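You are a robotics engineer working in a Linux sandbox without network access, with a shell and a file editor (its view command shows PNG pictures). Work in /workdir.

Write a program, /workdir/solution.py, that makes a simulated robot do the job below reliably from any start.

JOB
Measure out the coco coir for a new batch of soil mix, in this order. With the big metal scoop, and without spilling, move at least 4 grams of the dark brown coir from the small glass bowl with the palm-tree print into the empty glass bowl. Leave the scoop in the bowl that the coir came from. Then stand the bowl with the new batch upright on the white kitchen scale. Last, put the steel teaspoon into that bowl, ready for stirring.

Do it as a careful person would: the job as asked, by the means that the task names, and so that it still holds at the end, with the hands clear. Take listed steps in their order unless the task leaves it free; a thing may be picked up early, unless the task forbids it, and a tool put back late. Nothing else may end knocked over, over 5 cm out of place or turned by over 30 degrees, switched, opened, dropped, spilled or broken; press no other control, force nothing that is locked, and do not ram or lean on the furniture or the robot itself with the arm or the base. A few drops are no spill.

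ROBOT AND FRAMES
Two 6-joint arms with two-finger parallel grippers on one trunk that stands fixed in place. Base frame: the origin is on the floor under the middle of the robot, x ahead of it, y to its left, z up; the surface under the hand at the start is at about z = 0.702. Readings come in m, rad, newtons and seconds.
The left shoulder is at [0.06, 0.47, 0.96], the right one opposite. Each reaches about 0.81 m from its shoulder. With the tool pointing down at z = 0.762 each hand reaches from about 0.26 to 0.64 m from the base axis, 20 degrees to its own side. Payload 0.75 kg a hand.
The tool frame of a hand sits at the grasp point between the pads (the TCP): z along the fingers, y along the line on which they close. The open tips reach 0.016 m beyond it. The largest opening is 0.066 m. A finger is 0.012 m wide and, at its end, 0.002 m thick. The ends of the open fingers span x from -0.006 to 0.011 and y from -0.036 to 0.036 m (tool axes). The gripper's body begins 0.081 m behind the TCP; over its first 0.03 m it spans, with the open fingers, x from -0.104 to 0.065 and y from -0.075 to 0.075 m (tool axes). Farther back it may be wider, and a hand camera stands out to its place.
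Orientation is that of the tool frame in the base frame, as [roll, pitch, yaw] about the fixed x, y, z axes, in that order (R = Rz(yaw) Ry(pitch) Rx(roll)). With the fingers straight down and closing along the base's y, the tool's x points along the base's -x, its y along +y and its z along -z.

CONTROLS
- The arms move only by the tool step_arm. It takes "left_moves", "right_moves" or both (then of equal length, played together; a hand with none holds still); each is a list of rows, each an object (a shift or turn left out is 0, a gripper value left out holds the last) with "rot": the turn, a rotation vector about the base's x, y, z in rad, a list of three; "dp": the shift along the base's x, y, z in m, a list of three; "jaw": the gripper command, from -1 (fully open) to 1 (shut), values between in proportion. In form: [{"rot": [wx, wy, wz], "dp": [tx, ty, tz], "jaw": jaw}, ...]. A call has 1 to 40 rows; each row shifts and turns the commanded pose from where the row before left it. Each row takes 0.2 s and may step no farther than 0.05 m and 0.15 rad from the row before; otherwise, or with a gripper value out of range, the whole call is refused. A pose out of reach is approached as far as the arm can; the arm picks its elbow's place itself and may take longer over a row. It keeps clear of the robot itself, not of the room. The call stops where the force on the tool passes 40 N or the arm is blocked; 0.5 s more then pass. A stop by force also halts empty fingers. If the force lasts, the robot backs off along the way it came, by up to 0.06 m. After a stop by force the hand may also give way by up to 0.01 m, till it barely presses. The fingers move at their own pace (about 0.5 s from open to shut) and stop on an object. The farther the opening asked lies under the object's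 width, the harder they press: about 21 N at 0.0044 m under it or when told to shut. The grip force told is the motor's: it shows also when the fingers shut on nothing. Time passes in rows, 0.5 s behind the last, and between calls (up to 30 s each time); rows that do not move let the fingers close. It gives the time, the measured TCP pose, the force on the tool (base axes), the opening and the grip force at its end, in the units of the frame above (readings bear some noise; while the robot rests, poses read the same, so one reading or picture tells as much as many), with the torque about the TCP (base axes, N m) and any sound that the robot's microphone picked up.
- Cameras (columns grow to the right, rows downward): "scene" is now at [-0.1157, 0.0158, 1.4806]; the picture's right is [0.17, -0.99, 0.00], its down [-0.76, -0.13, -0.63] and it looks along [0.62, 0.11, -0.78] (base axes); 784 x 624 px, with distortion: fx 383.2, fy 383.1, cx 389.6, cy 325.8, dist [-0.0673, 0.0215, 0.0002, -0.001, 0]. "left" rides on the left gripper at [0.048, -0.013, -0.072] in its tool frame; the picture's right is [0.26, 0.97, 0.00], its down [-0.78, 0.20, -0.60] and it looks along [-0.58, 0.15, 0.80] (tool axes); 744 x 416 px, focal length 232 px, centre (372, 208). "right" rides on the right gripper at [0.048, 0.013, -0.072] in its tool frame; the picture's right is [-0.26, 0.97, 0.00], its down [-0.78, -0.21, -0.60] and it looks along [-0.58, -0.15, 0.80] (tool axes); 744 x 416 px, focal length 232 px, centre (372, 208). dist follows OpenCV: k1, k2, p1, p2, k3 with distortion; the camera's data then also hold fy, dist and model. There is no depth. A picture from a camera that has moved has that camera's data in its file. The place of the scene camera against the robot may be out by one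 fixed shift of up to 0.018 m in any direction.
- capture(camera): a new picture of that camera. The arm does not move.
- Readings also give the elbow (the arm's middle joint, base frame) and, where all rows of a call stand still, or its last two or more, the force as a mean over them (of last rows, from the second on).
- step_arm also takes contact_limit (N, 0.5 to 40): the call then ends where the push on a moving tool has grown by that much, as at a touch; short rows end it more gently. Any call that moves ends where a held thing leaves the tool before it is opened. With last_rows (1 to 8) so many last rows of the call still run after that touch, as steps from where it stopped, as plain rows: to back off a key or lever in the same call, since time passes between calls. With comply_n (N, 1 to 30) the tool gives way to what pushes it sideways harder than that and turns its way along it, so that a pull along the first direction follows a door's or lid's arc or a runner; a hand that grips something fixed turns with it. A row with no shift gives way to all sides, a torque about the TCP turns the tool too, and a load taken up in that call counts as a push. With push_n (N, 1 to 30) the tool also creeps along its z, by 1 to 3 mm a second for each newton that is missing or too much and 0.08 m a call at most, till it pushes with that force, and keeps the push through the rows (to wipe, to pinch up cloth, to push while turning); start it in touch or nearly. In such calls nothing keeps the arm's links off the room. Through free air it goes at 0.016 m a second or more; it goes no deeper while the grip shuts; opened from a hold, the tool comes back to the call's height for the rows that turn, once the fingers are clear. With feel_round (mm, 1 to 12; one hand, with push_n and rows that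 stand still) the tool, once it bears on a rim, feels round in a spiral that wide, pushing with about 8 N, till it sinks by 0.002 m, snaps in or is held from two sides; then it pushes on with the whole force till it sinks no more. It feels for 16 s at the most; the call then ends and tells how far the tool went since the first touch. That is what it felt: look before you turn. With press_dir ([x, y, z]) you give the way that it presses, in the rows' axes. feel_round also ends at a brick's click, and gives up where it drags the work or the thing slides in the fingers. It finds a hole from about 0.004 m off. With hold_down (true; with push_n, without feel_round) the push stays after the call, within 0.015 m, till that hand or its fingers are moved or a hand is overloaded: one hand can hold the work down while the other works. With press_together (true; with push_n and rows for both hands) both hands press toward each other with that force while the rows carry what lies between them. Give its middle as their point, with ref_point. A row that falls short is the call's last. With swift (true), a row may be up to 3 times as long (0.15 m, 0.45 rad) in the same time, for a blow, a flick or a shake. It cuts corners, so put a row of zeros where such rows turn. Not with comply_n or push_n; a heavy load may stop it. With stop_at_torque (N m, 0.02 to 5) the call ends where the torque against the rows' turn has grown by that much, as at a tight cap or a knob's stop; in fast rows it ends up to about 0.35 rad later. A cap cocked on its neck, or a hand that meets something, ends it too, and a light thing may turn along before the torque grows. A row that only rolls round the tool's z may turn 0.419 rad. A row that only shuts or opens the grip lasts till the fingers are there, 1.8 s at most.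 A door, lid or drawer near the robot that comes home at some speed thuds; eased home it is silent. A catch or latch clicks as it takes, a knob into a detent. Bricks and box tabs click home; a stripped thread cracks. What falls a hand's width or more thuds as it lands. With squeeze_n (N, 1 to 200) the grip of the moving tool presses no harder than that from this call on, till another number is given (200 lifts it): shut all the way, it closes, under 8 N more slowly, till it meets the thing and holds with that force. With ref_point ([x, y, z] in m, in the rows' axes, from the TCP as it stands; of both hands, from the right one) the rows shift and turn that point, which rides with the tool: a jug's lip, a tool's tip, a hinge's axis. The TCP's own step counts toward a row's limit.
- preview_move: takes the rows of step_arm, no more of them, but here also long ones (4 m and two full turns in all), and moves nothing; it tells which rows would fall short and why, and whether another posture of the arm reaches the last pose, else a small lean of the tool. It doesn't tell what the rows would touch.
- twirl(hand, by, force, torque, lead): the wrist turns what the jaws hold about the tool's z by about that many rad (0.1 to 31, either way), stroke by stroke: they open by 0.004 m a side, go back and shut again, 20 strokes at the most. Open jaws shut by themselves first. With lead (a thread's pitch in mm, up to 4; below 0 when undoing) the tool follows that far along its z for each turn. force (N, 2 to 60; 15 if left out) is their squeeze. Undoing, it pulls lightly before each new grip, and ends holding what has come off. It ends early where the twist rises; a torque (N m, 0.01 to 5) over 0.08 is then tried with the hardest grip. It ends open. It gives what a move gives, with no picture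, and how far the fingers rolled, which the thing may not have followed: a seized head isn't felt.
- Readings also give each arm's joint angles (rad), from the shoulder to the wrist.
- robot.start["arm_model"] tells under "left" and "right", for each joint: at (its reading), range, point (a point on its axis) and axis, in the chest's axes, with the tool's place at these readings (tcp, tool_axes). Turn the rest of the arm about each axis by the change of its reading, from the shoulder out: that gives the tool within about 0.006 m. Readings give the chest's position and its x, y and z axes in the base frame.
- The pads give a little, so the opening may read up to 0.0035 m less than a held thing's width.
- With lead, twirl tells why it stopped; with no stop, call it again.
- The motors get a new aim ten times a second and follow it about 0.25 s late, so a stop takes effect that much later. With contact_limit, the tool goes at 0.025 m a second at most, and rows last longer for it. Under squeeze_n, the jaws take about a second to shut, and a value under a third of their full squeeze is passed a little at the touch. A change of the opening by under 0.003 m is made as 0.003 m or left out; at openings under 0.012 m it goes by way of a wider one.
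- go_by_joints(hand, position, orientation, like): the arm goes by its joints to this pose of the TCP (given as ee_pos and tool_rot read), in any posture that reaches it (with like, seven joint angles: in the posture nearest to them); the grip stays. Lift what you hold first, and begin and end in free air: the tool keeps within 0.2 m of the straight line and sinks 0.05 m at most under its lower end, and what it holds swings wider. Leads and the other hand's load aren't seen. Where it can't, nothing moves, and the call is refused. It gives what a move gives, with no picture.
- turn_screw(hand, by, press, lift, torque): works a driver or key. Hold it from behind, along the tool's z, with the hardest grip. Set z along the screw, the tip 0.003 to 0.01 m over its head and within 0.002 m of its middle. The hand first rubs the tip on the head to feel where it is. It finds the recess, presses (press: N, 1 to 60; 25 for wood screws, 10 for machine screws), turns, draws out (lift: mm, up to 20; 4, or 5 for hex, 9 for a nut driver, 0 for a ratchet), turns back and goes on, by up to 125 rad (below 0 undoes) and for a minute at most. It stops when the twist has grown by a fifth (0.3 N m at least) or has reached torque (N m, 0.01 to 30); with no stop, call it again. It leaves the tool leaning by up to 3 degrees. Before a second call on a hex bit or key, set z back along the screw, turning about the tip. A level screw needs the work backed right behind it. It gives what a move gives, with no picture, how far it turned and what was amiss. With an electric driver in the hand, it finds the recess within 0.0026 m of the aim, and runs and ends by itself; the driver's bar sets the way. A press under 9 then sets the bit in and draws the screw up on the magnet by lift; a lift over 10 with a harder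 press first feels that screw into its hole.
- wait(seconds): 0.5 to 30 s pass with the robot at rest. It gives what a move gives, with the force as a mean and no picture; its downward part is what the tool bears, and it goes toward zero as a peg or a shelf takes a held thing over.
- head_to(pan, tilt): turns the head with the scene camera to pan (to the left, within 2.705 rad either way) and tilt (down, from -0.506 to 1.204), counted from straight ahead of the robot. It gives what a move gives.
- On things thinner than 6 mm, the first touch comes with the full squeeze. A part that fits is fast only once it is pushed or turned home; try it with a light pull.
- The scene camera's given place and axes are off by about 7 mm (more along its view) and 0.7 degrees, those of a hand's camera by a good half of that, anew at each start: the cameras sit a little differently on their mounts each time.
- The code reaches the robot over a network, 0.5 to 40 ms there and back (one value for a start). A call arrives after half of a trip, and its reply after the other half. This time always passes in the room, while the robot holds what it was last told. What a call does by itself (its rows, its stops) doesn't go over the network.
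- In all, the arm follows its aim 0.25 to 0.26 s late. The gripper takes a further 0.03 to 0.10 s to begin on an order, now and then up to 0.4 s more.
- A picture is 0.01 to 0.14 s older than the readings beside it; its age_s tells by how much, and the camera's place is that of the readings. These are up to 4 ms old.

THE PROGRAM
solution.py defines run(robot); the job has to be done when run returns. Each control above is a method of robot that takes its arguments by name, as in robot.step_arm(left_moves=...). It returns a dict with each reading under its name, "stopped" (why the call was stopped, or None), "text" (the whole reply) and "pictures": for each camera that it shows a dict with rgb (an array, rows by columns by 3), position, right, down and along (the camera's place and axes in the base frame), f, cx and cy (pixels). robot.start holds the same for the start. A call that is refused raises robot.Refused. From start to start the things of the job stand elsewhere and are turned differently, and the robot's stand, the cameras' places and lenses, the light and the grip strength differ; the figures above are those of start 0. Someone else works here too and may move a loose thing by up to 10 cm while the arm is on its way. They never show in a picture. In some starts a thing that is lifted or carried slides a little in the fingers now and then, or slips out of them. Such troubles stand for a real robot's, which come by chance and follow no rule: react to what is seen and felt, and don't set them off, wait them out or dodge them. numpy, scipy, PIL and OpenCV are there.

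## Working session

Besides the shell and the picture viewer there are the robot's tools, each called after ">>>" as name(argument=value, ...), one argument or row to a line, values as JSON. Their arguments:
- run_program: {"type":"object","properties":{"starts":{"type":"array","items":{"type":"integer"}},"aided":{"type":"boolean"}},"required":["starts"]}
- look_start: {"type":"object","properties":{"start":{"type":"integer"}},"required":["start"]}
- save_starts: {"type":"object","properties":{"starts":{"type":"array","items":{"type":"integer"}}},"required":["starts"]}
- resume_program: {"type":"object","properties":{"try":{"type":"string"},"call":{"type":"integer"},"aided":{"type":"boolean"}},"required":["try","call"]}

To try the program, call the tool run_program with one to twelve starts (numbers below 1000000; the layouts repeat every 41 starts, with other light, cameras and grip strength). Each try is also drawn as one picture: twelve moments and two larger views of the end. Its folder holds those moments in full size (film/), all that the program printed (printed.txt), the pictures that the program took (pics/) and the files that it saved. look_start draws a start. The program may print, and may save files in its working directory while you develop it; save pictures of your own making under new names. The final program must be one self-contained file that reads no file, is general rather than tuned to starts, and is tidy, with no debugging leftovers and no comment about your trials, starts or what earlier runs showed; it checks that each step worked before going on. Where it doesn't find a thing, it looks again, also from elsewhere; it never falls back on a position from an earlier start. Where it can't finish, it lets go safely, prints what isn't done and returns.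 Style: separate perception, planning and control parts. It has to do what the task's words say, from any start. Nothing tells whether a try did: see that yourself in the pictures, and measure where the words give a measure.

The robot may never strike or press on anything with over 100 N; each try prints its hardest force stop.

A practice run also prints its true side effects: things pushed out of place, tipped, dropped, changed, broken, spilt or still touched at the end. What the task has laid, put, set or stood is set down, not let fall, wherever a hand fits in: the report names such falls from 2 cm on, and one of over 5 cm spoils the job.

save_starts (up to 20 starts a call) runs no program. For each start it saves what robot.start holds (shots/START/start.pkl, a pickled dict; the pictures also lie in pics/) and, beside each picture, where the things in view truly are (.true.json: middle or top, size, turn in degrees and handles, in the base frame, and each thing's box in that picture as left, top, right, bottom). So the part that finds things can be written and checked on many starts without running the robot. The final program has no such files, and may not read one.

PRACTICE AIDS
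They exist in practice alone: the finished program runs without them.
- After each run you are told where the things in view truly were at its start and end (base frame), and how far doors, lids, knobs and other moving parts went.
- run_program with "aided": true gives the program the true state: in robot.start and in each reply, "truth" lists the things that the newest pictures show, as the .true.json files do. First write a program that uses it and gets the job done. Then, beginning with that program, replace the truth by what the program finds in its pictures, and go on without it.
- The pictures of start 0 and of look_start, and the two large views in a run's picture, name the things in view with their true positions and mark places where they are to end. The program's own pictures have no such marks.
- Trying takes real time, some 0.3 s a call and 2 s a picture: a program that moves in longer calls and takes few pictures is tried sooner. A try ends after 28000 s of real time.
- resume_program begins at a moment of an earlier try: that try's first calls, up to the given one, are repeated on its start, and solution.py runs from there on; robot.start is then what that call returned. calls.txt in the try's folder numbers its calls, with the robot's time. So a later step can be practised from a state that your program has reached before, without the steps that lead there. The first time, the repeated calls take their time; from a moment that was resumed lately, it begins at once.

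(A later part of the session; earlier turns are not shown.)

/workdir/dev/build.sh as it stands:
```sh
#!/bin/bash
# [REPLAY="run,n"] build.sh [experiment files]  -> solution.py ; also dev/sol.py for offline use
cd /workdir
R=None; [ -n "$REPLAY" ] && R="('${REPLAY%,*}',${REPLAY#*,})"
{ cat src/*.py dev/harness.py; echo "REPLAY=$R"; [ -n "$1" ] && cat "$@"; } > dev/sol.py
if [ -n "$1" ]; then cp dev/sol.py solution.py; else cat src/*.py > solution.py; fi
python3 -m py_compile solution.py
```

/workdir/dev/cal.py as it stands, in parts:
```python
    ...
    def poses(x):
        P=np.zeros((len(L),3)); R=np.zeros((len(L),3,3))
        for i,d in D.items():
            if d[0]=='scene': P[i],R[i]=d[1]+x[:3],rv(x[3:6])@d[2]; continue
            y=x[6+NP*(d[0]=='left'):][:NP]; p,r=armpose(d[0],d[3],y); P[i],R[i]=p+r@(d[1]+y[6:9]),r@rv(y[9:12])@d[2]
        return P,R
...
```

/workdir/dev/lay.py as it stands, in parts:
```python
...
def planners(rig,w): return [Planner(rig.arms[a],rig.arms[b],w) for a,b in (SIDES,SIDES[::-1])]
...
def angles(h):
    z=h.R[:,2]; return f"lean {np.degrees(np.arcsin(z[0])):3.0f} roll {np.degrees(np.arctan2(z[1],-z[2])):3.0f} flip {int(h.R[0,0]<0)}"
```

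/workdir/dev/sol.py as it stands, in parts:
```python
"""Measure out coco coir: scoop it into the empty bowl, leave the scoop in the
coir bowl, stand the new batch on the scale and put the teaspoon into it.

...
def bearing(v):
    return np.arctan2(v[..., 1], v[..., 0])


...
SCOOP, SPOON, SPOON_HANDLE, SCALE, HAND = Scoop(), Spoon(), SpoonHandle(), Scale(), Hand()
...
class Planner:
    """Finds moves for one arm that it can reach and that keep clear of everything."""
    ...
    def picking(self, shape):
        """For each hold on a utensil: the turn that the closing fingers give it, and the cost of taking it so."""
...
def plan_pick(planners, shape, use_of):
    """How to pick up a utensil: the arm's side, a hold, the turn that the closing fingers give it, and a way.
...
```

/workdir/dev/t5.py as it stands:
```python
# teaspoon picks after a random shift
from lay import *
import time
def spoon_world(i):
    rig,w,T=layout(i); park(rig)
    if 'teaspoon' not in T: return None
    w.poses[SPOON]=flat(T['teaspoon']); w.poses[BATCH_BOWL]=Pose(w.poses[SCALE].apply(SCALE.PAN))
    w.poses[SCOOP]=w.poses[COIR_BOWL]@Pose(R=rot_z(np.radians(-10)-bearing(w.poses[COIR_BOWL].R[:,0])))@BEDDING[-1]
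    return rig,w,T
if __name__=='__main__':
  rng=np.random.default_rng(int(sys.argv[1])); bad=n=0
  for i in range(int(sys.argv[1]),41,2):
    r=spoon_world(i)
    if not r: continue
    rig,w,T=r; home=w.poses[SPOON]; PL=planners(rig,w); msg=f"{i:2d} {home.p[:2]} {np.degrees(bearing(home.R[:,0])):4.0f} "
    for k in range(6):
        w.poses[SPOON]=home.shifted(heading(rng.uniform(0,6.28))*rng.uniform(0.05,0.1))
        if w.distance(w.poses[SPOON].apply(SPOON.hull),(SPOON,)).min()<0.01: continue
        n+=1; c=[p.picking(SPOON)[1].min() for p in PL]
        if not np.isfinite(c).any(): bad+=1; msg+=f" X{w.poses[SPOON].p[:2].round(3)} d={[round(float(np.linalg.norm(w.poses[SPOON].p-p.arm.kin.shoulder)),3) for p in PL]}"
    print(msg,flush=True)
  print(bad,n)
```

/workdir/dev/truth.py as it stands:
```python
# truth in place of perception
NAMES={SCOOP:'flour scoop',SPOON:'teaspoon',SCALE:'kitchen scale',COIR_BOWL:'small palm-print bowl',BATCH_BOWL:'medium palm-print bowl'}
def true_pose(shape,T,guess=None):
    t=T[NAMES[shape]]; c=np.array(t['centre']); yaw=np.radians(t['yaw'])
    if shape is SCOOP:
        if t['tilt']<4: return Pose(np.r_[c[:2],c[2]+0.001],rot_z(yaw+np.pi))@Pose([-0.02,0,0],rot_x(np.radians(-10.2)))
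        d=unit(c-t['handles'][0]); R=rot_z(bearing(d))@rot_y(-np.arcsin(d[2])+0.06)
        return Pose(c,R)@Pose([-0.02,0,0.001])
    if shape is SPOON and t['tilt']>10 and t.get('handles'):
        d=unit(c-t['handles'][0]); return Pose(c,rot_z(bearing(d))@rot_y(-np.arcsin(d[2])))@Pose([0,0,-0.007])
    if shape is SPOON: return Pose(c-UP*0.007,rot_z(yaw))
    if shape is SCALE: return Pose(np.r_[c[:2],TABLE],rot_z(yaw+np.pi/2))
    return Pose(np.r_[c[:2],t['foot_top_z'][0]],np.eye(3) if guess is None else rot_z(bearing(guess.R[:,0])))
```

```bash
cd /workdir && export OMP_NUM_THREADS=1 OPENBLAS_NUM_THREADS=1 && grep -n "^test" runs/031_start9/out.txt | cut -c1-60 | awk '{printf "%s|", $0}' | sed 's/  */ /g; s/he teaspoon//g; s/test//g' | cut -c1-1200; echo; grep -h "MOVED" runs/030_start*/out.txt runs/029_start*/out.txt | grep "palm" | awk '{print}' | cut -c1-130 | grep -v "0.76\]" | head; dev/build.sh dev/truth.py; cat > dev/t7.py <<'EOF'
# teaspoon plans on all layouts
from t5 import *
rng=np.random.default_rng(0)
for i in map(int,sys.argv[1:]):
    r=spoon_world(i)
    if not r: continue
    rig,w,T=r; home=w.poses[SPOON]; PL=planners(rig,w)
    c=[p.picking(SPOON)[1] for p in PL]; msg=f"{i:2d} {home.p[:2]} {np.degrees(bearing(home.R[:,0])):4.0f} R {np.isfinite(c[0]).sum():3d} {c[0].min():.1f} L {np.isfinite(c[1]).sum():3d} {c[1].min():.1f} "
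    try:
        side,hold,sk,way=plan_pick(PL,SPOON,Planner.spoon_use); msg+=f"{side} {angles(hold)} skew {np.degrees(bearing(sk.R[:,0])):.0f} {'shift' if way else ''}"
    except Trouble as e: msg+=str(e)
    print(msg,flush=True)
EOF
cd dev; (python3 t7.py $(seq 0 2 40) > /tmp/a.txt & python3 t7.py $(seq 1 2 40) > /tmp/b.txt; wait); sort -n /tmp/a.txt /tmp/b.txt
```

```text
15: 5 ok [2.5 2.5 2.5 2.5] gf 7.2 [-13 1 21] ypr[-177|20: 10 LOST  isn't where it was [] gf [-13 |27: 200 ok [5. 5. 5. 5.] gf 28.0 [-13 1 18] ypr[ 3 -|34: 5 ok [2.1 2.1 2.1 2.1] gf 15.6 [-13 1 18] ypr[ 3|39: 10 LOST  isn't where it was [] gf [-13 |45: 200 ok [5.3 5.3 5.3 5.3] gf 27.6 [-13 1 21] ypr[-|52: 5 ok [5.7 5.7 5.7 5.7] gf 5.7 [-13 1 18] ypr[ 3 |59: 10 ok [5.5 5.5 5.5 5.5] gf 11.0 [-13 1 18] ypr[ |66: 200 ok [5. 5. 5. 5.] gf 27.8 [-13 1 18] ypr[ 3 -|73: 5 LOST teaspoon isn't in the fingers [5.9 5.9] gf 5|79: 10 ok [5.9 5.9 5.9 6.1] gf 8.7 [-11 1 20] ypr[-17|86: 200 ok [5.3 5.5 5.5 5.5] gf 28.0 [-11 1 20] ypr[-|93: 5 LOST teaspoon isn't in the fingers [] gf [-11 |100: 10 ok [5.3 5.3 5.3 5.3] gf 11.6 [-11 1 18] ypr[ |107: 200 ok [2.1 1.9 1.9 1.9] gf 26.9 [-11 2 20] ypr[|112: 5 LOST  isn't where it was [] gf [-11 |120: 10 ok [5.7 2.3 2.3 2.3] gf 11.2 [-8 1 17] ypr[-180|125: 200 LOST  isn't where it was [] gf [-11|132: 5 ok [2.5 2.5 2.5 2.5] gf 6.7 [-8 2 18] ypr[-180 |137: 10 LOST  isn't where it was [] gf [-11 |144: 200 ok [1.9 1.9 1.9 1.9] gf 28.0 [-8 1 17] ypr[-18|149: 5 LOST  isn't where it was [] gf [-8 1|155: 10 ok [5.5 5.5 5.5 5.5] gf 12.0 [-8 1 17] ypr[ 0 |163: 200 ok [1

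   MOVED 400 medium palm-print bowl [0.37, 0.0, 0.742] -90.0 -> [0.369, 0.002, 0.743] -92.0 tilt 1
   MOVED 194 medium palm-print bowl [0.42, 0.05, 0.742] -90.0 -> [0.418, 0.051, 0.743] -92.0 tilt 1
   MOVED 257 small palm-print bowl [0.46, -0.17, 0.738] -90.0 -> [0.463, -0.165, 0.738] -89.0 tilt 0
   MOVED 283 medium palm-print bowl [0.42, 0.05, 0.742] -90.0 -> [0.419, 0.05, 0.743] -92.0 tilt 1
   MOVED 277 medium palm-print bowl [0.37, 0.1, 0.742] -90.0 -> [0.366, 0.105, 0.744] -96.0 tilt 2
   MOVED 353 medium palm-print bowl [0.37, 0.1, 0.742] -90.0 -> [0.369, 0.104, 0.743] -94.0 tilt 1
   MOVED 396 medium palm-print bowl [0.42, 0.15, 0.742] -90.0 -> [0.423, 0.152, 0.744] -89.0 tilt 2
   MOVED 265 medium palm-print bowl [0.37, 0.1, 0.742] -90.0 -> [0.365, 0.106, 0.745] -97.0 tilt 3
   MOVED 347 medium palm-print bowl [0.42, 0.15, 0.742] -90.0 -> [0.423, 0.151, 0.744] -88.0 tilt 2
 0 [0.554 0.096]   19 R   0 inf L 157 1.1 left lean  27 roll   0 flip 1 skew -28 
 1 [ 0.554 -0.057]   84 R  31 2.6 L   0 inf right lean  27 roll  -5 flip 1 skew -28 shift
 2 [0.53 0.1 ]  -90 R   0 inf L   9 2.6 left lean  15 roll -10 flip 0 skew 14 
 3 [0.606 0.088]  127 R   0 inf L  56 1.4 left lean -36 roll   0 flip 0 skew 14 shift
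 4 [0.588 0.11 ] -135 R   0 inf L 107 2.1 left lean  15 roll  10 flip 1 skew 42 
 5 [0.578 0.045]   21 R   6 3.0 L  73 2.1 left lean  36 roll   0 flip 1 skew -28 
 6 [0.531 0.095]  -58 R   0 inf L 129 0.4 left lean  27 roll   0 flip 1 skew 0 
 7 [0.61 0.09] -163 R   0 inf L  66 2.0 left lean -36 roll   0 flip 0 skew -28 shift
 8 [0.493 0.012]  -23 R 100 2.1 L 113 0.7 left lean  27 roll   0 flip 1 skew 0 
 9 [0.603 0.103]  -33 R   0 inf L  91 1.0 left lean  27 roll   0 flip 1 skew 0 
10 [ 0.497 -0.021]  -36 R 180 1.8 L  88 1.0 left lean  27 roll   0 flip 1 skew 0 
11 [0.48 0.05]  -90 R  53 1.7 L  31 2.3 left lean  15 roll  -5 flip 0 skew -14 
12 [0.557 0.107]   57 R   0 inf L 195 1.7 left lean  15 roll  -5 flip 0 skew -28 
13 [0.542 0.059]  -26 R   2 5.3 L 106 0.7 left lean  27 roll   0 flip 1 skew 0 
14 [ 0.552 -0.054] -150 R  78 1.3 L   0 inf right lean -27 roll   0 flip 0 skew 0 shift
15 [0.638 0.153]  103 R   0 inf L  71 1.7 left lean -36 roll   0 flip 0 skew 28 shift
16 [0.579 0.058]  -86 R   0 inf L  63 2.0 left lean  27 roll   5 flip 1 skew 14 
17 [0.606 0.16 ] -176 R   0 inf L  98 1.0 left lean -27 roll   0 flip 0 skew -14 shift
18 [0.583 0.159]   27 R   0 inf L 144 0.9 left lean  27 roll   0 flip 1 skew -14 
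19 [0.566 0.044]  120 R   0 inf L  67 1.3 left lean -27 roll   0 flip 0 skew 14 shift
20 [0.53 0.15]  -90 R   0 inf L  90 1.5 left lean   0 roll   0 flip 0 skew 14 
21 [0.581 0.134]   22 R   0 inf L 147 1.0 left lean  27 roll   0 flip 1 skew -14 
22 [0.622 0.16 ]   56 R   0 inf L 144 2.3 left lean  27 roll  -5 flip 1 skew -42 
23 [0.543 0.098]  -45 R   0 inf L 126 0.5 left lean  27 roll   0 flip 1 skew 0 
24 [0.555 0.108]  -69 R   0 inf L 114 0.9 left lean  15 roll   0 flip 1 skew 14 
25 [ 0.537 -0.013]  134 R  11 4.2 L  44 1.5 left lean -36 roll   0 flip 0 skew 0 shift
26 [ 0.568 -0.024] -118 R  48 1.6 L   3 5.0 right lean -36 roll   0 flip 0 skew -14 shift
27 [0.582 0.085]  144 R   0 inf L  80 1.1 left lean -27 roll   0 flip 0 skew 0 shift
28 [0.582 0.063] -159 R   0 inf L  71 2.0 left lean -36 roll   5 flip 0 skew -28 shift
29 [ 0.58  -0.019] -124 R   2 3.8 L   0 inf the teaspoon can't be picked up where it lies
30 [0.636 0.205]  -29 R   0 inf L 111 0.7 left lean  27 roll   0 flip 1 skew 0 
31 [0.518 0.231]  -97 R   0 inf L  62 1.4 left lean  15 roll  -5 flip 0 skew -14 
32 [0.545 0.161] -159 R   0 inf L 165 0.6 left lean   0 roll   5 flip 0 skew 0 
33 [0.48 0.15]  -90 R   0 inf L 160 1.0 left lean   0 roll   0 flip 0 skew 14 
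34 [0.582 0.116]  -81 R   0 inf L 122 1.0 left lean  27 roll   0 flip 1 skew 14 
35 [0.596 0.162] -158 R   0 inf L 111 1.1 left lean -27 roll   0 flip 0 skew -14 shift
36 [0.53 0.15]  -90 R   0 inf L  90 1.5 left lean   0 roll   0 flip 0 skew 14 
37 [0.54  0.049]  -59 R   0 inf L 105 0.8 left lean  27 roll   0 flip 1 skew 0 
38 [0.597 0.036]  104 R   0 inf L  26 2.6 left lean -36 roll  -5 flip 0 skew 14 shift
39 [0.568 0.065] -133 R   0 inf L  81 2.6 left lean  27 roll   5 flip 1 skew 56 
40 [0.54  0.096]  178 R   0 inf L 113 0.8 left lean -27 roll   0 flip 0 skew 0 shift
```

```bash
cd /workdir && wc -l src/* && cat src/50_planning.py
```

```text
  277 src/10_geometry.py
  236 src/15_shapes.py
  176 src/20_control.py
  100 src/30_calibration.py
  336 src/40_perception.py
  425 src/50_planning.py
  405 src/60_job.py
 1955 total


# =============================================================================
# Planning
# =============================================================================

HEADINGS = np.radians(np.arange(-180, 180, 15))
TURNS = Pose(R=rot_z(HEADINGS))
HOVER = 0.05
MARGIN = 0.045
GAPE = 0.036
# The scoop, tip up, with its load over the middle of a bowl.
POISED = Pose(UP * (BATCH_BOWL.height + 0.06), rot_y(np.radians(-10))) @ Pose(-SCOOP.LOAD)


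class World:
    """Where things stand, as last seen."""

    def __init__(self):
        self.poses = {}
        self.clutter = Clutter({}, [])
        self.failed_grips = []

    def distance(self, points, ignore=()):
        """How far the points lie from the robot's base plate and from the things."""
        nearest = box_distance(points, *PLATE) - 0.008
        for shape, pose in self.poses.items():
            if shape not in ignore:
                nearest = np.minimum(nearest, shape.distance(pose.inv().apply(points)))
        return nearest

    def scoop_over_bowls(self):
        """Whether the scoop's load is in or over one of the bowls, or between them."""
        line = np.linspace(self.poses[COIR_BOWL].p, self.poses[BATCH_BOWL].p, 5)
        return np.linalg.norm((line - self.poses[SCOOP].apply(SCOOP.LOAD))[:, :2], axis=1).min() < 0.07


def hold_across(point, lean, roll, flip):
    """Tool poses on a handle that lies along x: straight down, but leaning toward x and rolled about it."""
    return Pose(point, rot_x(roll) @ rot_y(np.pi - lean) @ rot_z(np.where(flip, 0, np.pi)))


def lowered(bowl, poses, points, gap):
    """The poses, in the bowl's frame, moved up or down till the points lie that gap over the glass."""
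    return poses.shifted(bowl.lift(poses.apply(points), gap)[..., None] * UP)


def kept_over(poses, points, height):
    """The poses, raised where the points would lie under that height."""
    return poses.shifted(np.maximum(height - poses.apply(points)[..., 2].min(-1), 0)[..., None] * UP)


def digging(course, near_gap):
    """Poses of the scoop in the coir bowl, for its pitches (degrees) and its tip's places from the middle."""
    pitch, place = np.transpose(course)
    R = rot_y(np.radians(pitch))
    poses = Pose(place[:, None] * [1, 0, 0] - turned(R, SCOOP.TIP), R)
    poses = lowered(COIR_BOWL, poses, SCOOP.hull, np.where(SCOOP.hull[:, 0] > 0.09, 0.002, near_gap))
    return kept_over(poses, SCOOP.handle_balls[:, :3], BATCH_BOWL.height + 0.026)


def pouring(aside, twist):
    """Poses of the scoop over the batch bowl's floor from level to past upright, tipping aside and twisting."""
    overturn = np.radians(98) + 0.15 * np.abs(aside)
    last = Pose(R=rot_z(twist) @ rot_exp(overturn[:, None] * heading(aside + np.pi / 2)))
    R = Pose().toward(last[:, None], np.arange(1, 9) / 8).R
    poses = lowered(BATCH_BOWL, Pose(-turned(R, SCOOP.LOAD), R), SCOOP.hull, 0.012)
    poses = kept_over(poses, SCOOP.hull, 0.04)
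    return Pose.courses(POISED, *(poses[:, k] for k in range(8)))


def carrying(start, end, height, pivot):
    """Seven poses that lift a thing, take it across and set it down; it turns about its pivot on the way."""
    first, last = ((pose @ Pose(pivot)) for pose in (start, end))
    top = np.maximum(first.p[..., 2], last.p[..., 2]) + height
    first, last = (pose.shifted((top - pose.p[..., 2])[..., None] * UP) for pose in (first, last))
    across = [first.toward(last, share) @ Pose(-pivot) for share in np.linspace(0, 1, 5)]
    return Pose.courses(start, *across, end)


def ferry_stops(poses):
    """Poses of the scoop, about level, with its load over the line between the bowls; and how awkward each is."""
    first, last = (poses[bowl].p + POISED.apply(SCOOP.LOAD) for bowl in (COIR_BOWL, BATCH_BOWL))
    share, rise, pitch, roll, yaw = combinations(np.linspace(0, 1, 5), [0.0, 0.035], np.radians([-12, 0, 14]),
                                                 np.radians([-14, 0, 14]), HEADINGS)
    stops = Pose(first + np.outer(share, last - first) + np.outer(rise, UP), rot_z(yaw) @ rot_y(pitch) @ rot_x(roll))
    low_over_rims = (rise == 0) & (share % 1 > 0)
    return stops @ Pose(-SCOOP.LOAD), 9 * (pitch + 0.21)**2 + 2 * np.abs(roll) + 0.4 * low_over_rims


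def dipping(pose):
    """The scoop's poses from poised over the coir bowl to one in it, with its load over the bowl all the while."""
    load = Pose(SCOOP.LOAD)
    turning = (POISED @ load).toward((pose @ load).shifted(UP * 0.05), np.linspace(0, 1, 5))
    return Pose.chain(turning @ load.inv(), pose.shifted(UP * 0.025))


def entered(ways, skipped):
    """The ways as they are and, for a scoop that can't be held level, without their first poses; and a cost for that."""
    late = ways[:, np.maximum(np.arange(ways.shape[1]), skipped)]
    return Pose(np.r_[ways.p, late.p], np.r_[ways.R, late.R]), np.repeat([0.0, 0.6], ways.shape[0])


def gape_for(askew):
    """How wide the fingers open for a thing that lies askew between them."""
    return GAPE if abs(bearing(askew.R[:, 0])) < 0.5 else 1.5 * GAPE


def closing_in(shape, tools, gape=GAPE):
    """Courses of the open hand toward holds: from hovering to as near as the table lets the fingertips come."""
    way = unit(-tools.R[..., 2] + (10 * UP if shape is SPOON else 0))
    lack = TABLE + 0.002 - tools.apply(HAND.tips(gape))[..., 2].min(-1)
    short = np.maximum(lack, 0) / np.maximum(way[..., 2], 0.3)
    return Pose.courses(*(tools.shifted(way * (short + more)[..., None]) for more in (HOVER, HOVER / 2, 0)))


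def carried(shape, hold):
    """The balls of a held thing in the tool's frame."""
    return placed(hold.inv(), shape.balls)


def scoop_holds():
    """Holds on the scoop, how awkward each is, and how far askew the fingers may close.

    On the handle's neck, with the fingertips against the pan, it can't droop. A pinch of the pan's wall only serves to move it.
    """
    lean, roll, flip = combinations(np.radians([0, 10, 20, 30, 40]), np.radians([-15, 0, 15, 30]), [False, True])
    neck = hold_across(np.zeros(3), lean, roll, flip)
    neck = neck.shifted(np.outer(neck.apply(HAND.tips(0.0))[..., 0].max(-1) + 0.001, [-1, 0, 0]))
    x, side, tilt, inward, turn = combinations([0.03, 0.06], [-1, 1], np.radians([-20, 0, 20]),
                                               np.radians([-5, 10, 25]), [False, True])
    wall = hold_across(np.c_[x, side * 0.036, 0.014 + 0 * x], tilt, -side * inward, turn)
    awkward = np.r_[0.5 * np.abs(roll - 0.1), 0.3 + np.abs(tilt) + 1.5 * np.abs(inward - 0.17)]
    return Pose.chain(neck, wall), awkward, np.zeros(1)


def spoon_holds():
    """The same for the teaspoon, with the tips of the shut fingers just over the table."""
    x, lean, roll, flip = combinations([-0.035, -0.008, 0.012], np.radians([-52, -44, -36, -27, -15, 0, 15, 27, 36, 44, 52]),
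                                       np.radians([-10, -5, 0, 5, 10]), [False, True])
    holds = hold_across(np.c_[x, 0 * x, 0.005 + 0 * x], lean, roll, flip)
    holds = holds @ Pose([0, 0, -0.012])
    holds = holds.shifted(np.outer(0.001 - holds.apply(HAND.tips(0.006))[..., 2].min(-1), UP))
    return holds, 0.8 * lean**2 + 12 * roll**2 + 20 * np.abs(x + 0.008), np.radians(np.arange(-56, 57, 14))


def cheapest(cost, failure):
    """The index of the least cost."""
    if not np.isfinite(cost).any():
        raise NoWay(failure)
    return np.unravel_index(np.argmin(cost), cost.shape)


STROKE = digging([(65, -0.028), (58, -0.016), (50, -0.001), (43, 0.014), (37, 0.028), (32, 0.035), (26, 0.038),
                  (19, 0.038), (12, 0.038), (4, 0.037), (-4, 0.035), (-12, 0.033)], 0.005)
STROKE = Pose.chain(dipping(STROKE[0]), STROKE, POISED)
BEDDING = digging([(55, -0.008), (45, 0.012), (37, 0.028), (31, 0.039)], 0.003)
BEDDING = Pose.chain(dipping(BEDDING[0]), BEDDING, digging([(29, 0.04)], 0.0))
POUR_ASIDE, POUR_TWIST = combinations(np.radians([-20, 0, 20]), np.radians(np.arange(-120, 121, 30)))
POURS = pouring(POUR_ASIDE, POUR_TWIST)
HOLDS = {SCOOP: scoop_holds(), SPOON: spoon_holds()}


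class Planner:
    """Finds moves for one arm that it can reach and that keep clear of everything."""

    def __init__(self, arm, other, world):
        self.arm, self.other, self.world = arm, other, world

    def tightness(self, q, opening, load, ignore, margin=0.0):
        """For each posture: the least clearance of forearm, hand and load, and a cost for passing close."""
        elbow, wrist, tool = self.arm.kin.links(q)
        parts = [(HAND.fingers(opening), 0.006), (HAND.BODY, 0.03)] + ([] if load is None else [(load, 0.02)])
        riding = np.concatenate([part for part, _ in parts])
        fore = wrist[..., None, :] + np.linspace(0.15, 1, 6)[:, None] * (elbow - wrist)[..., None, :]
        middles = np.concatenate([tool.apply(riding[:, :3]), fore], -2)
        radii = np.r_[riding[:, 3], [0.04] * 6]
        room = np.concatenate([[room] * len(part) for part, room in parts] + [[0.03] * 6])
        firm = np.where(room < 0.03, 0.0, 0.005)
        clear = self.world.distance(middles, ignore) - radii - firm
        if self.other not in ignore:
            clear = np.minimum(clear, ball_distance(middles, self.other.bulk()) - radii - 0.02)
        clear = np.minimum(clear, middles[..., 2] - radii - TABLE + 0.004 - 4 * firm)
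        room = np.maximum(room, margin) - firm
        cost = 30 * np.maximum(room - clear, 0).max(-1)
        cost += 60 * np.maximum(room + radii - self.world.clutter.distance(middles), 0).max(-1)
        return clear.min(-1), cost

    def rate(self, tools, opening, load=None, ignore=(), margin=0.0):
        """A cost for each course of tool poses (the last axis); infinite where it can't be followed."""
        q = self.arm.inverse(tools)
        room, steps = self.arm.room(q).min(-1), np.abs(np.diff(q, axis=-2))
        able = (room > 0.04) & (steps.max((-1, -2), initial=0) < 1.2)
        cost = np.where(able, 8 * np.maximum(0.45 - room, 0)**2 + 0.05 * steps[..., [3, 5]].sum((-1, -2)), np.inf)
        places = np.argwhere(able)
        for k in range(0, len(places), 200):
            index = tuple(places[k:k + 200].T)
            clear, tight = self.tightness(q[index], opening, load, ignore, margin)
            cost[index] += np.where(clear.min(-1) > 0.6 * margin, tight.max(-1), np.inf)
        return cost

    def route(self, goal, load=None, ignore=()):
        """Joint angles by which the arm gets to the goal's: straight, or rising and drawing in on the way."""
        start, opening = self.arm.target(), self.arm.opening()

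        def ways_out(q):
            tool = self.arm.forward(q)
            inward = unit((self.arm.kin.shoulder - tool.p) * [1, 1, 0])
            shifts = [UP * 0.06, UP * 0.14, UP * 0.14 + inward * 0.06, UP * 0.22 + inward * 0.1, -0.08 * tool.R[:, 2]]
            steps = self.arm.inverse(tool.shifted(np.array(shifts)))
            return [[]] + [[step] for step in steps if self.arm.room(step) > 0 and np.abs(step - q).max() < 1.5]

        least = min(0.01, self.tightness(np.array([start, goal]), opening, load, ignore)[0].min() - 0.002)
        middle = (start + goal) / 2
        routes = [[start, *out, *via, *home, goal] for out in ways_out(start) for home in ways_out(goal)
                  for via in ([], [np.r_[middle[0], PARKED[1:3], middle[3:]]])]
        costs = []
        for route in routes:
            legs = np.abs(np.diff(route, axis=0)) @ [1, 1, 1, 0.3, 0.5, 0.3]
            dense = np.concatenate([np.linspace(a, b, int(leg / 0.06) + 2) for a, b, leg in zip(route, route[1:], legs)])
            clear, tight = self.tightness(dense, opening, load, ignore, MARGIN)
            costs.append(0.5 * legs.sum() + tight.sum() if clear.min() > least else np.inf)
            if len(costs) == 1 and tight.max() == 0:
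                break
        return routes[cheapest(np.array(costs), f"the {self.arm.side} arm finds no free way")[0]][1:]

    def rising(self, tool, load, ignore):
        """The tool's pose raised by a hand's width, or as far as the arm gets straight up."""
        stages = tool.shifted(np.outer([0.03, 0.06, 0.09, 0.12], UP))
        free = np.isfinite(self.rate(stages[:, None], 0.018, load, ignore))
        return stages[max(np.logical_and.accumulate(free).sum() - 1, 0)]

    def view(self, points, distance, toward=None, unlike=()):
        """The cost and pose of the best view of the points: clear of the fingers, along a direction, and a new one."""
        point, camera = (points.min(0) + points.max(0)) / 2, self.arm.camera
        around, dip, roll, farther, nod = combinations(HEADINGS[::2], np.radians([28, 40, 55, 70, 85]), HEADINGS[::2],
                                                       [0.0, 0.06, 0.14, 0.25], [0.25, 0.45])
        aim = rot_z(around) @ rot_y(np.pi / 2 + dip) @ rot_z(roll)
        sight = aim[..., 2]
        R = aim @ rot_x(-0.07 * self.arm.kin.sign) @ rot_y(nod)
        tools = Pose(point - (distance + farther)[:, None] * sight - turned(R, camera.pose.p), R)
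        cost = 1 - sight @ unit(-UP if toward is None else toward) + 4 * farther
        cost += 0.04 * np.abs(self.arm.inverse(tools) - self.arm.target()).sum(-1)
        cost += 2.5 * (1 - camera.shows(tools.inv().apply(points)).mean(-1))
        line = point - sight[:, None] * np.linspace(0.06, distance, 5)[:, None]
        cost += 20 * np.maximum(0.03 - ball_distance(line, self.other.bulk()).min(-1), 0)
        for eye in unlike:
            cost += 6 * np.maximum(sight @ unit(point - eye) - 0.8, 0)
        cost += 2 * self.rate(tools[:, None], FULL_OPENING, margin=MARGIN)
        return cost.min(), tools[cost.argmin()]

    def reaching(self, shape, poses, holds, gape=GAPE):
        """The cost of closing in on the thing, or of drawing back from it, at these poses with these holds."""
        tools = poses @ holds
        courses = closing_in(shape, tools, gape)[..., ::2]
        short = np.linalg.norm(tools.p - courses[..., -1].p, axis=-1)
        cost = self.rate(courses, gape, ignore=(shape, self.other)) + np.where(short < 0.007, 80 * short, np.inf)
        for failed in self.world.failed_grips:
            alike = (tools.R * failed.R).sum((-1, -2)) > 2.9
            cost += 0.5 * (alike & (np.linalg.norm(tools.p - failed.p, axis=-1) < 0.02))
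        return cost

    def picking(self, shape):
        """For each hold on a utensil: the turn that the closing fingers give it, and the cost of taking it so."""
        holds, awkward, skews = HOLDS[shape]
        pivots = holds.apply([0, 0, 0.012]) * [1, 0, 0]
        askew = Pose(pivots, rot_z(skews)[:, None]) @ Pose(-pivots)
        reach = np.array([self.reaching(shape, self.world.poses[shape] @ askew[k], holds, gape_for(askew[k, 0]))
                          + 2 * skew**2 for k, skew in enumerate(skews)])
        return askew[reach.argmin(0), np.arange(len(awkward))], reach.min(0) + awkward

    def free_places(self, shape):
        """Poses near a utensil's present one in which it can lie on the table."""
        here = self.world.poses[shape]
        x, y, yaw = combinations(np.arange(-0.2, 0.13, 0.04), np.arange(-0.2, 0.21, 0.04), HEADINGS)
        places = Pose(np.c_[here.p[0] + x, here.p[1] + y, np.full(len(x), TABLE)], rot_z(yaw)) @ shape.LYING
        points = places.apply(shape.balls[::2, :3])
        free = (self.world.distance(points, (shape,)).min(-1) > 0.025) & (points[..., 0].min(-1) > PLATE[1, 0] + 0.03)
        free &= places.p[:, 1] < self.world.poses[SCALE].p[1]
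        return places[free & (self.world.clutter.distance(points).min(-1) > 0.02)]

    def shifting(self, shape, places, worth):
        """The best way to move a utensil to one of the places: its cost, the hold, its turn and the way."""
        askew, reach = self.picking(shape)
        first = np.argsort(reach)[:8]
        holds, askew, reach = HOLDS[shape][0][first], askew[first], reach[first]
        leaving = self.reaching(shape, places, holds[:, None])
        best = np.argsort(worth + 0.3 * leaving.min(0))[:60]
        heights = np.array([0.012, 0.04] if shape is SCOOP else [0.012, 0.04, 0.1])
        ways = carrying((self.world.poses[shape] @ askew)[:, None, None], places[best][:, None], heights, shape.GRIP)
        cost = np.stack([self.rate(ways[k] @ holds[k], 0.018, carried(shape, holds[k]), (shape, self.other))
                         for k in range(len(first))])
        cost = 0.3 * (cost + leaving[:, best, None]) + worth[best, None] + 3 * heights + reach[:, None, None]
        k, place, height = np.unravel_index(cost.argmin(), cost.shape)
        return cost.min(), holds[k], askew[k], ways[k, place, height]

    def wielding(self, ways, hold):
        """The cost of the scoop's ways in a bowl: hand and handle have to keep clear."""
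        return self.rate(ways @ hold, 0.018, placed(hold.inv(), SCOOP.handle_balls), (SCOOP, self.other))

    def ferries(self, starts, ends, hold):
        """The cost of taking the level scoop from each start to each end, and a function that gives such a way."""
        stops, cost = ferry_stops(self.world.poses)
        cost += self.rate(stops[:, None] @ hold, 0.018, carried(SCOOP, hold), (SCOOP, self.other))
        poses, first = Pose.chain(starts, ends, stops[np.isfinite(cost)]), starts.shape[0]
        cost = np.r_[np.zeros(first + ends.shape[0]), cost[np.isfinite(cost)]]
        loads = poses.apply(SCOOP.LOAD)
        marks = np.c_[self.arm.inverse(poses @ hold) / 0.45, loads / 0.06]
        widest = cdist(marks, marks, "chebyshev")
        linked = widest < 1
        widest = np.where(cdist(loads[:first, :2], loads[:, :2]) < 0.06, widest[:first], np.inf)
        linked[:first] = widest < np.clip(1.3 * widest[:, first:].min(1, keepdims=True), 1, 4)
        links = linked * (0.005 + cdist(marks, marks)) * (0.05 + 0.1 * (cost + cost[:, None]))
        total, before = dijkstra(links, indices=range(first), return_predecessors=True)

        def way(start, end):
            visited = [first + end]
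            while visited[0] != start:
                visited.insert(0, before[start, visited[0]])
            return poses[visited]

        return total[:, first:first + ends.shape[0]], way

    def joining(self, ways, cost, hold):
        """The best of these ways of the scoop, from where it is now: the ferry to its start, over the rims, and the way."""
        cheapest(cost, "the scoop can't be used as it is held")
        ways, cost = ways[np.isfinite(cost)], cost[np.isfinite(cost)]
        start = kept_over(self.world.poses[SCOOP], SCOOP.hull, TABLE + BATCH_BOWL.height + 0.02)
        fares, ferry = self.ferries(start[None], ways[:, 0], hold)
        best, = cheapest(cost + fares[0], "the scoop can't be brought there")
        return ferry(0, best), ways[best]

    def pours(self, hold):
        """The best pours into the batch bowl for each heading, beginning poised over it, and their costs."""
        headings = self.world.poses[BATCH_BOWL] @ TURNS
        cost = self.wielding(headings[:, None, None] @ POURS[:, [1, 2, 4, 6, 8]], hold) + 0.4 * np.abs(POUR_ASIDE)
        ways, late = entered(headings[:, None] @ POURS[cost.argmin(1)], 1)
        return ways, self.wielding(ways, hold) + late + 0.4 * np.abs(np.tile(POUR_ASIDE[cost.argmin(1)], 2))

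    def strokes(self, hold):
        """Strokes through the coir, and their costs with the pour that follows."""
        strokes = (self.world.poses[COIR_BOWL] @ TURNS)[:, None] @ STROKE
        cost = self.wielding(strokes, hold)
        able = np.isfinite(cost)
        if able.any():
            pours, pour_cost = self.pours(hold)
            best = np.argsort(pour_cost)[:10]
            cost[able] += (self.ferries(strokes[able, -1], pours[best, 0], hold)[0] + pour_cost[best]).min(1)
        return strokes, cost

    def scoop_use(self, holds):
        """What the later work costs with each hold on the scoop."""
        return np.array([self.strokes(holds[k])[1].min() if x < 0 else np.inf for k, x in enumerate(holds.p[:, 0])])

    def beddings(self, hold, next_hold=None):
        """Ways to lay the scoop into the coir bowl, and their costs: to be taken anew, or else with its handle out of the way."""
        ways, cost = entered((self.world.poses[COIR_BOWL] @ TURNS)[:, None] @ BEDDING, 2)
        cost += self.wielding(ways, hold) + self.reaching(SCOOP, ways[:, -1], hold)
        if next_hold:
            return ways, cost + 3 * np.tile(np.minimum(self.strokes(next_hold)[1], 3), 2)
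        handle = ways[:, -1].apply([-0.09, 0, 0])
        for shape in (BATCH_BOWL, SPOON):
            cost += 6 * np.maximum(0.24 - np.linalg.norm((handle - self.world.poses[shape].p)[:, :2], axis=1), 0)
        return ways, cost

    def bowl_grip(self, bowl, goal):
        """A hold on the bowl's rim from which it can be stood at the goal."""
        around, lean, flip = combinations(HEADINGS, np.radians([-30, -15, 0, 15, 30]), [False, True])
        level = bowl.height - 0.014
        wall = np.array([0, np.interp(level, bowl.levels, bowl.radii) - bowl.WALL / 2, level])
        holds = Pose(R=rot_z(around)) @ hold_across(wall, lean, np.radians(-12), flip)
        standing = self.world.poses[bowl]
        cost = self.reaching(bowl, standing, holds) + np.abs(lean)
        best = np.argsort(cost)[:40]
        cost = cost[best] + [self.bowl_ways(bowl, standing, holds[k], goal)[1].min() for k in best]
        return holds[best[cheapest(cost, f"the {bowl.name} can't be reached")]]

    def bowl_ways(self, bowl, start, hold, goal):
        """Ways to stand the held bowl upright at the goal, turned more or less, and their costs."""
        turns = np.radians(np.arange(-120, 121, 15))
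        ends = Pose(goal, rot_z(bearing(start.R[:, 0]) + turns))
        rise = max(goal[2], TABLE + SCALE.PAN[2]) + 0.028 - max(goal[2], start.p[2])
        ways = carrying(start, ends, max(rise, 0.0), np.zeros(3))
        ignore = (bowl, SCALE, SPOON, self.other)
        cost = self.rate(ways @ hold, 0.004, ignore=ignore) + 0.3 * np.abs(turns)
        return ways, cost + self.reaching(bowl, ends, hold)

    def spoon_use(self, holds):
        """What laying the teaspoon into the batch bowl costs with each hold."""
        return self.spoon_ways(holds[:, None, None])[1].min(-1)

    def spoon_ways(self, hold):
        """Ways to lay the held teaspoon on the batch bowl's floor with its handle on the rim, and their costs."""
        R = rot_y(np.radians(38))
        leaning = lowered(BATCH_BOWL, Pose([0.02, 0, 0] - turned(R, SPOON.TIP), R), SPOON.hull, 0.003)
        ways = (self.world.poses[BATCH_BOWL] @ TURNS)[:, None] @ leaning.shifted(np.outer([0.09, 0.03, 0], UP))
        ignore = (SPOON, self.other)
        return ways, self.rate(ways @ hold, 0.02, ignore=ignore)


def plan_pick(planners, shape, use_of):
    """How to pick up a utensil: the arm's side, a hold, the turn that the closing fingers give it, and a way.

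    The way is None if the hold serves for the later work, whose cost use_of tells.
    Otherwise it lays the utensil where a better hold can be had.
    """
    holds, awkward, _ = HOLDS[shape]
    patience = 5.0 if shape is SCOOP and planners[0].world.scoop_over_bowls() else 1.2
    uses = np.array([use_of(planner, holds) + awkward for planner in planners])
    user = cheapest(uses, f"the {shape.name} can't be brought where it is needed")[0]
    options = []
    for planner, use in zip(planners, uses):
        askew, reach = planner.picking(shape)
        k = np.argmin(reach + use)
        options.append((reach[k] + use[k], planner.arm.side, holds[k], askew[k], None))
    if min(option[0] for option in options) > uses.min() + patience:
        places, later = planners[user].free_places(shape), np.argsort(uses[user])[:8]
        distance, angle = planners[user].world.poses[shape].gap(places)
        worth = (planners[user].reaching(shape, places[:, None], holds[later]) + uses[user, later]).min(-1)
        for planner in planners:
            if np.isfinite(worth).any() and np.isfinite(planner.picking(shape)[1]).any():
                cost, *move = planner.shifting(shape, places, worth + 1.5 * distance + 0.1 * angle)
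                options.append((cost + 0.5, planner.arm.side, *move))
    best, = cheapest(np.array([option[0] for option in options]), f"the {shape.name} can't be picked up where it lies")
    return options[best][1:]
```

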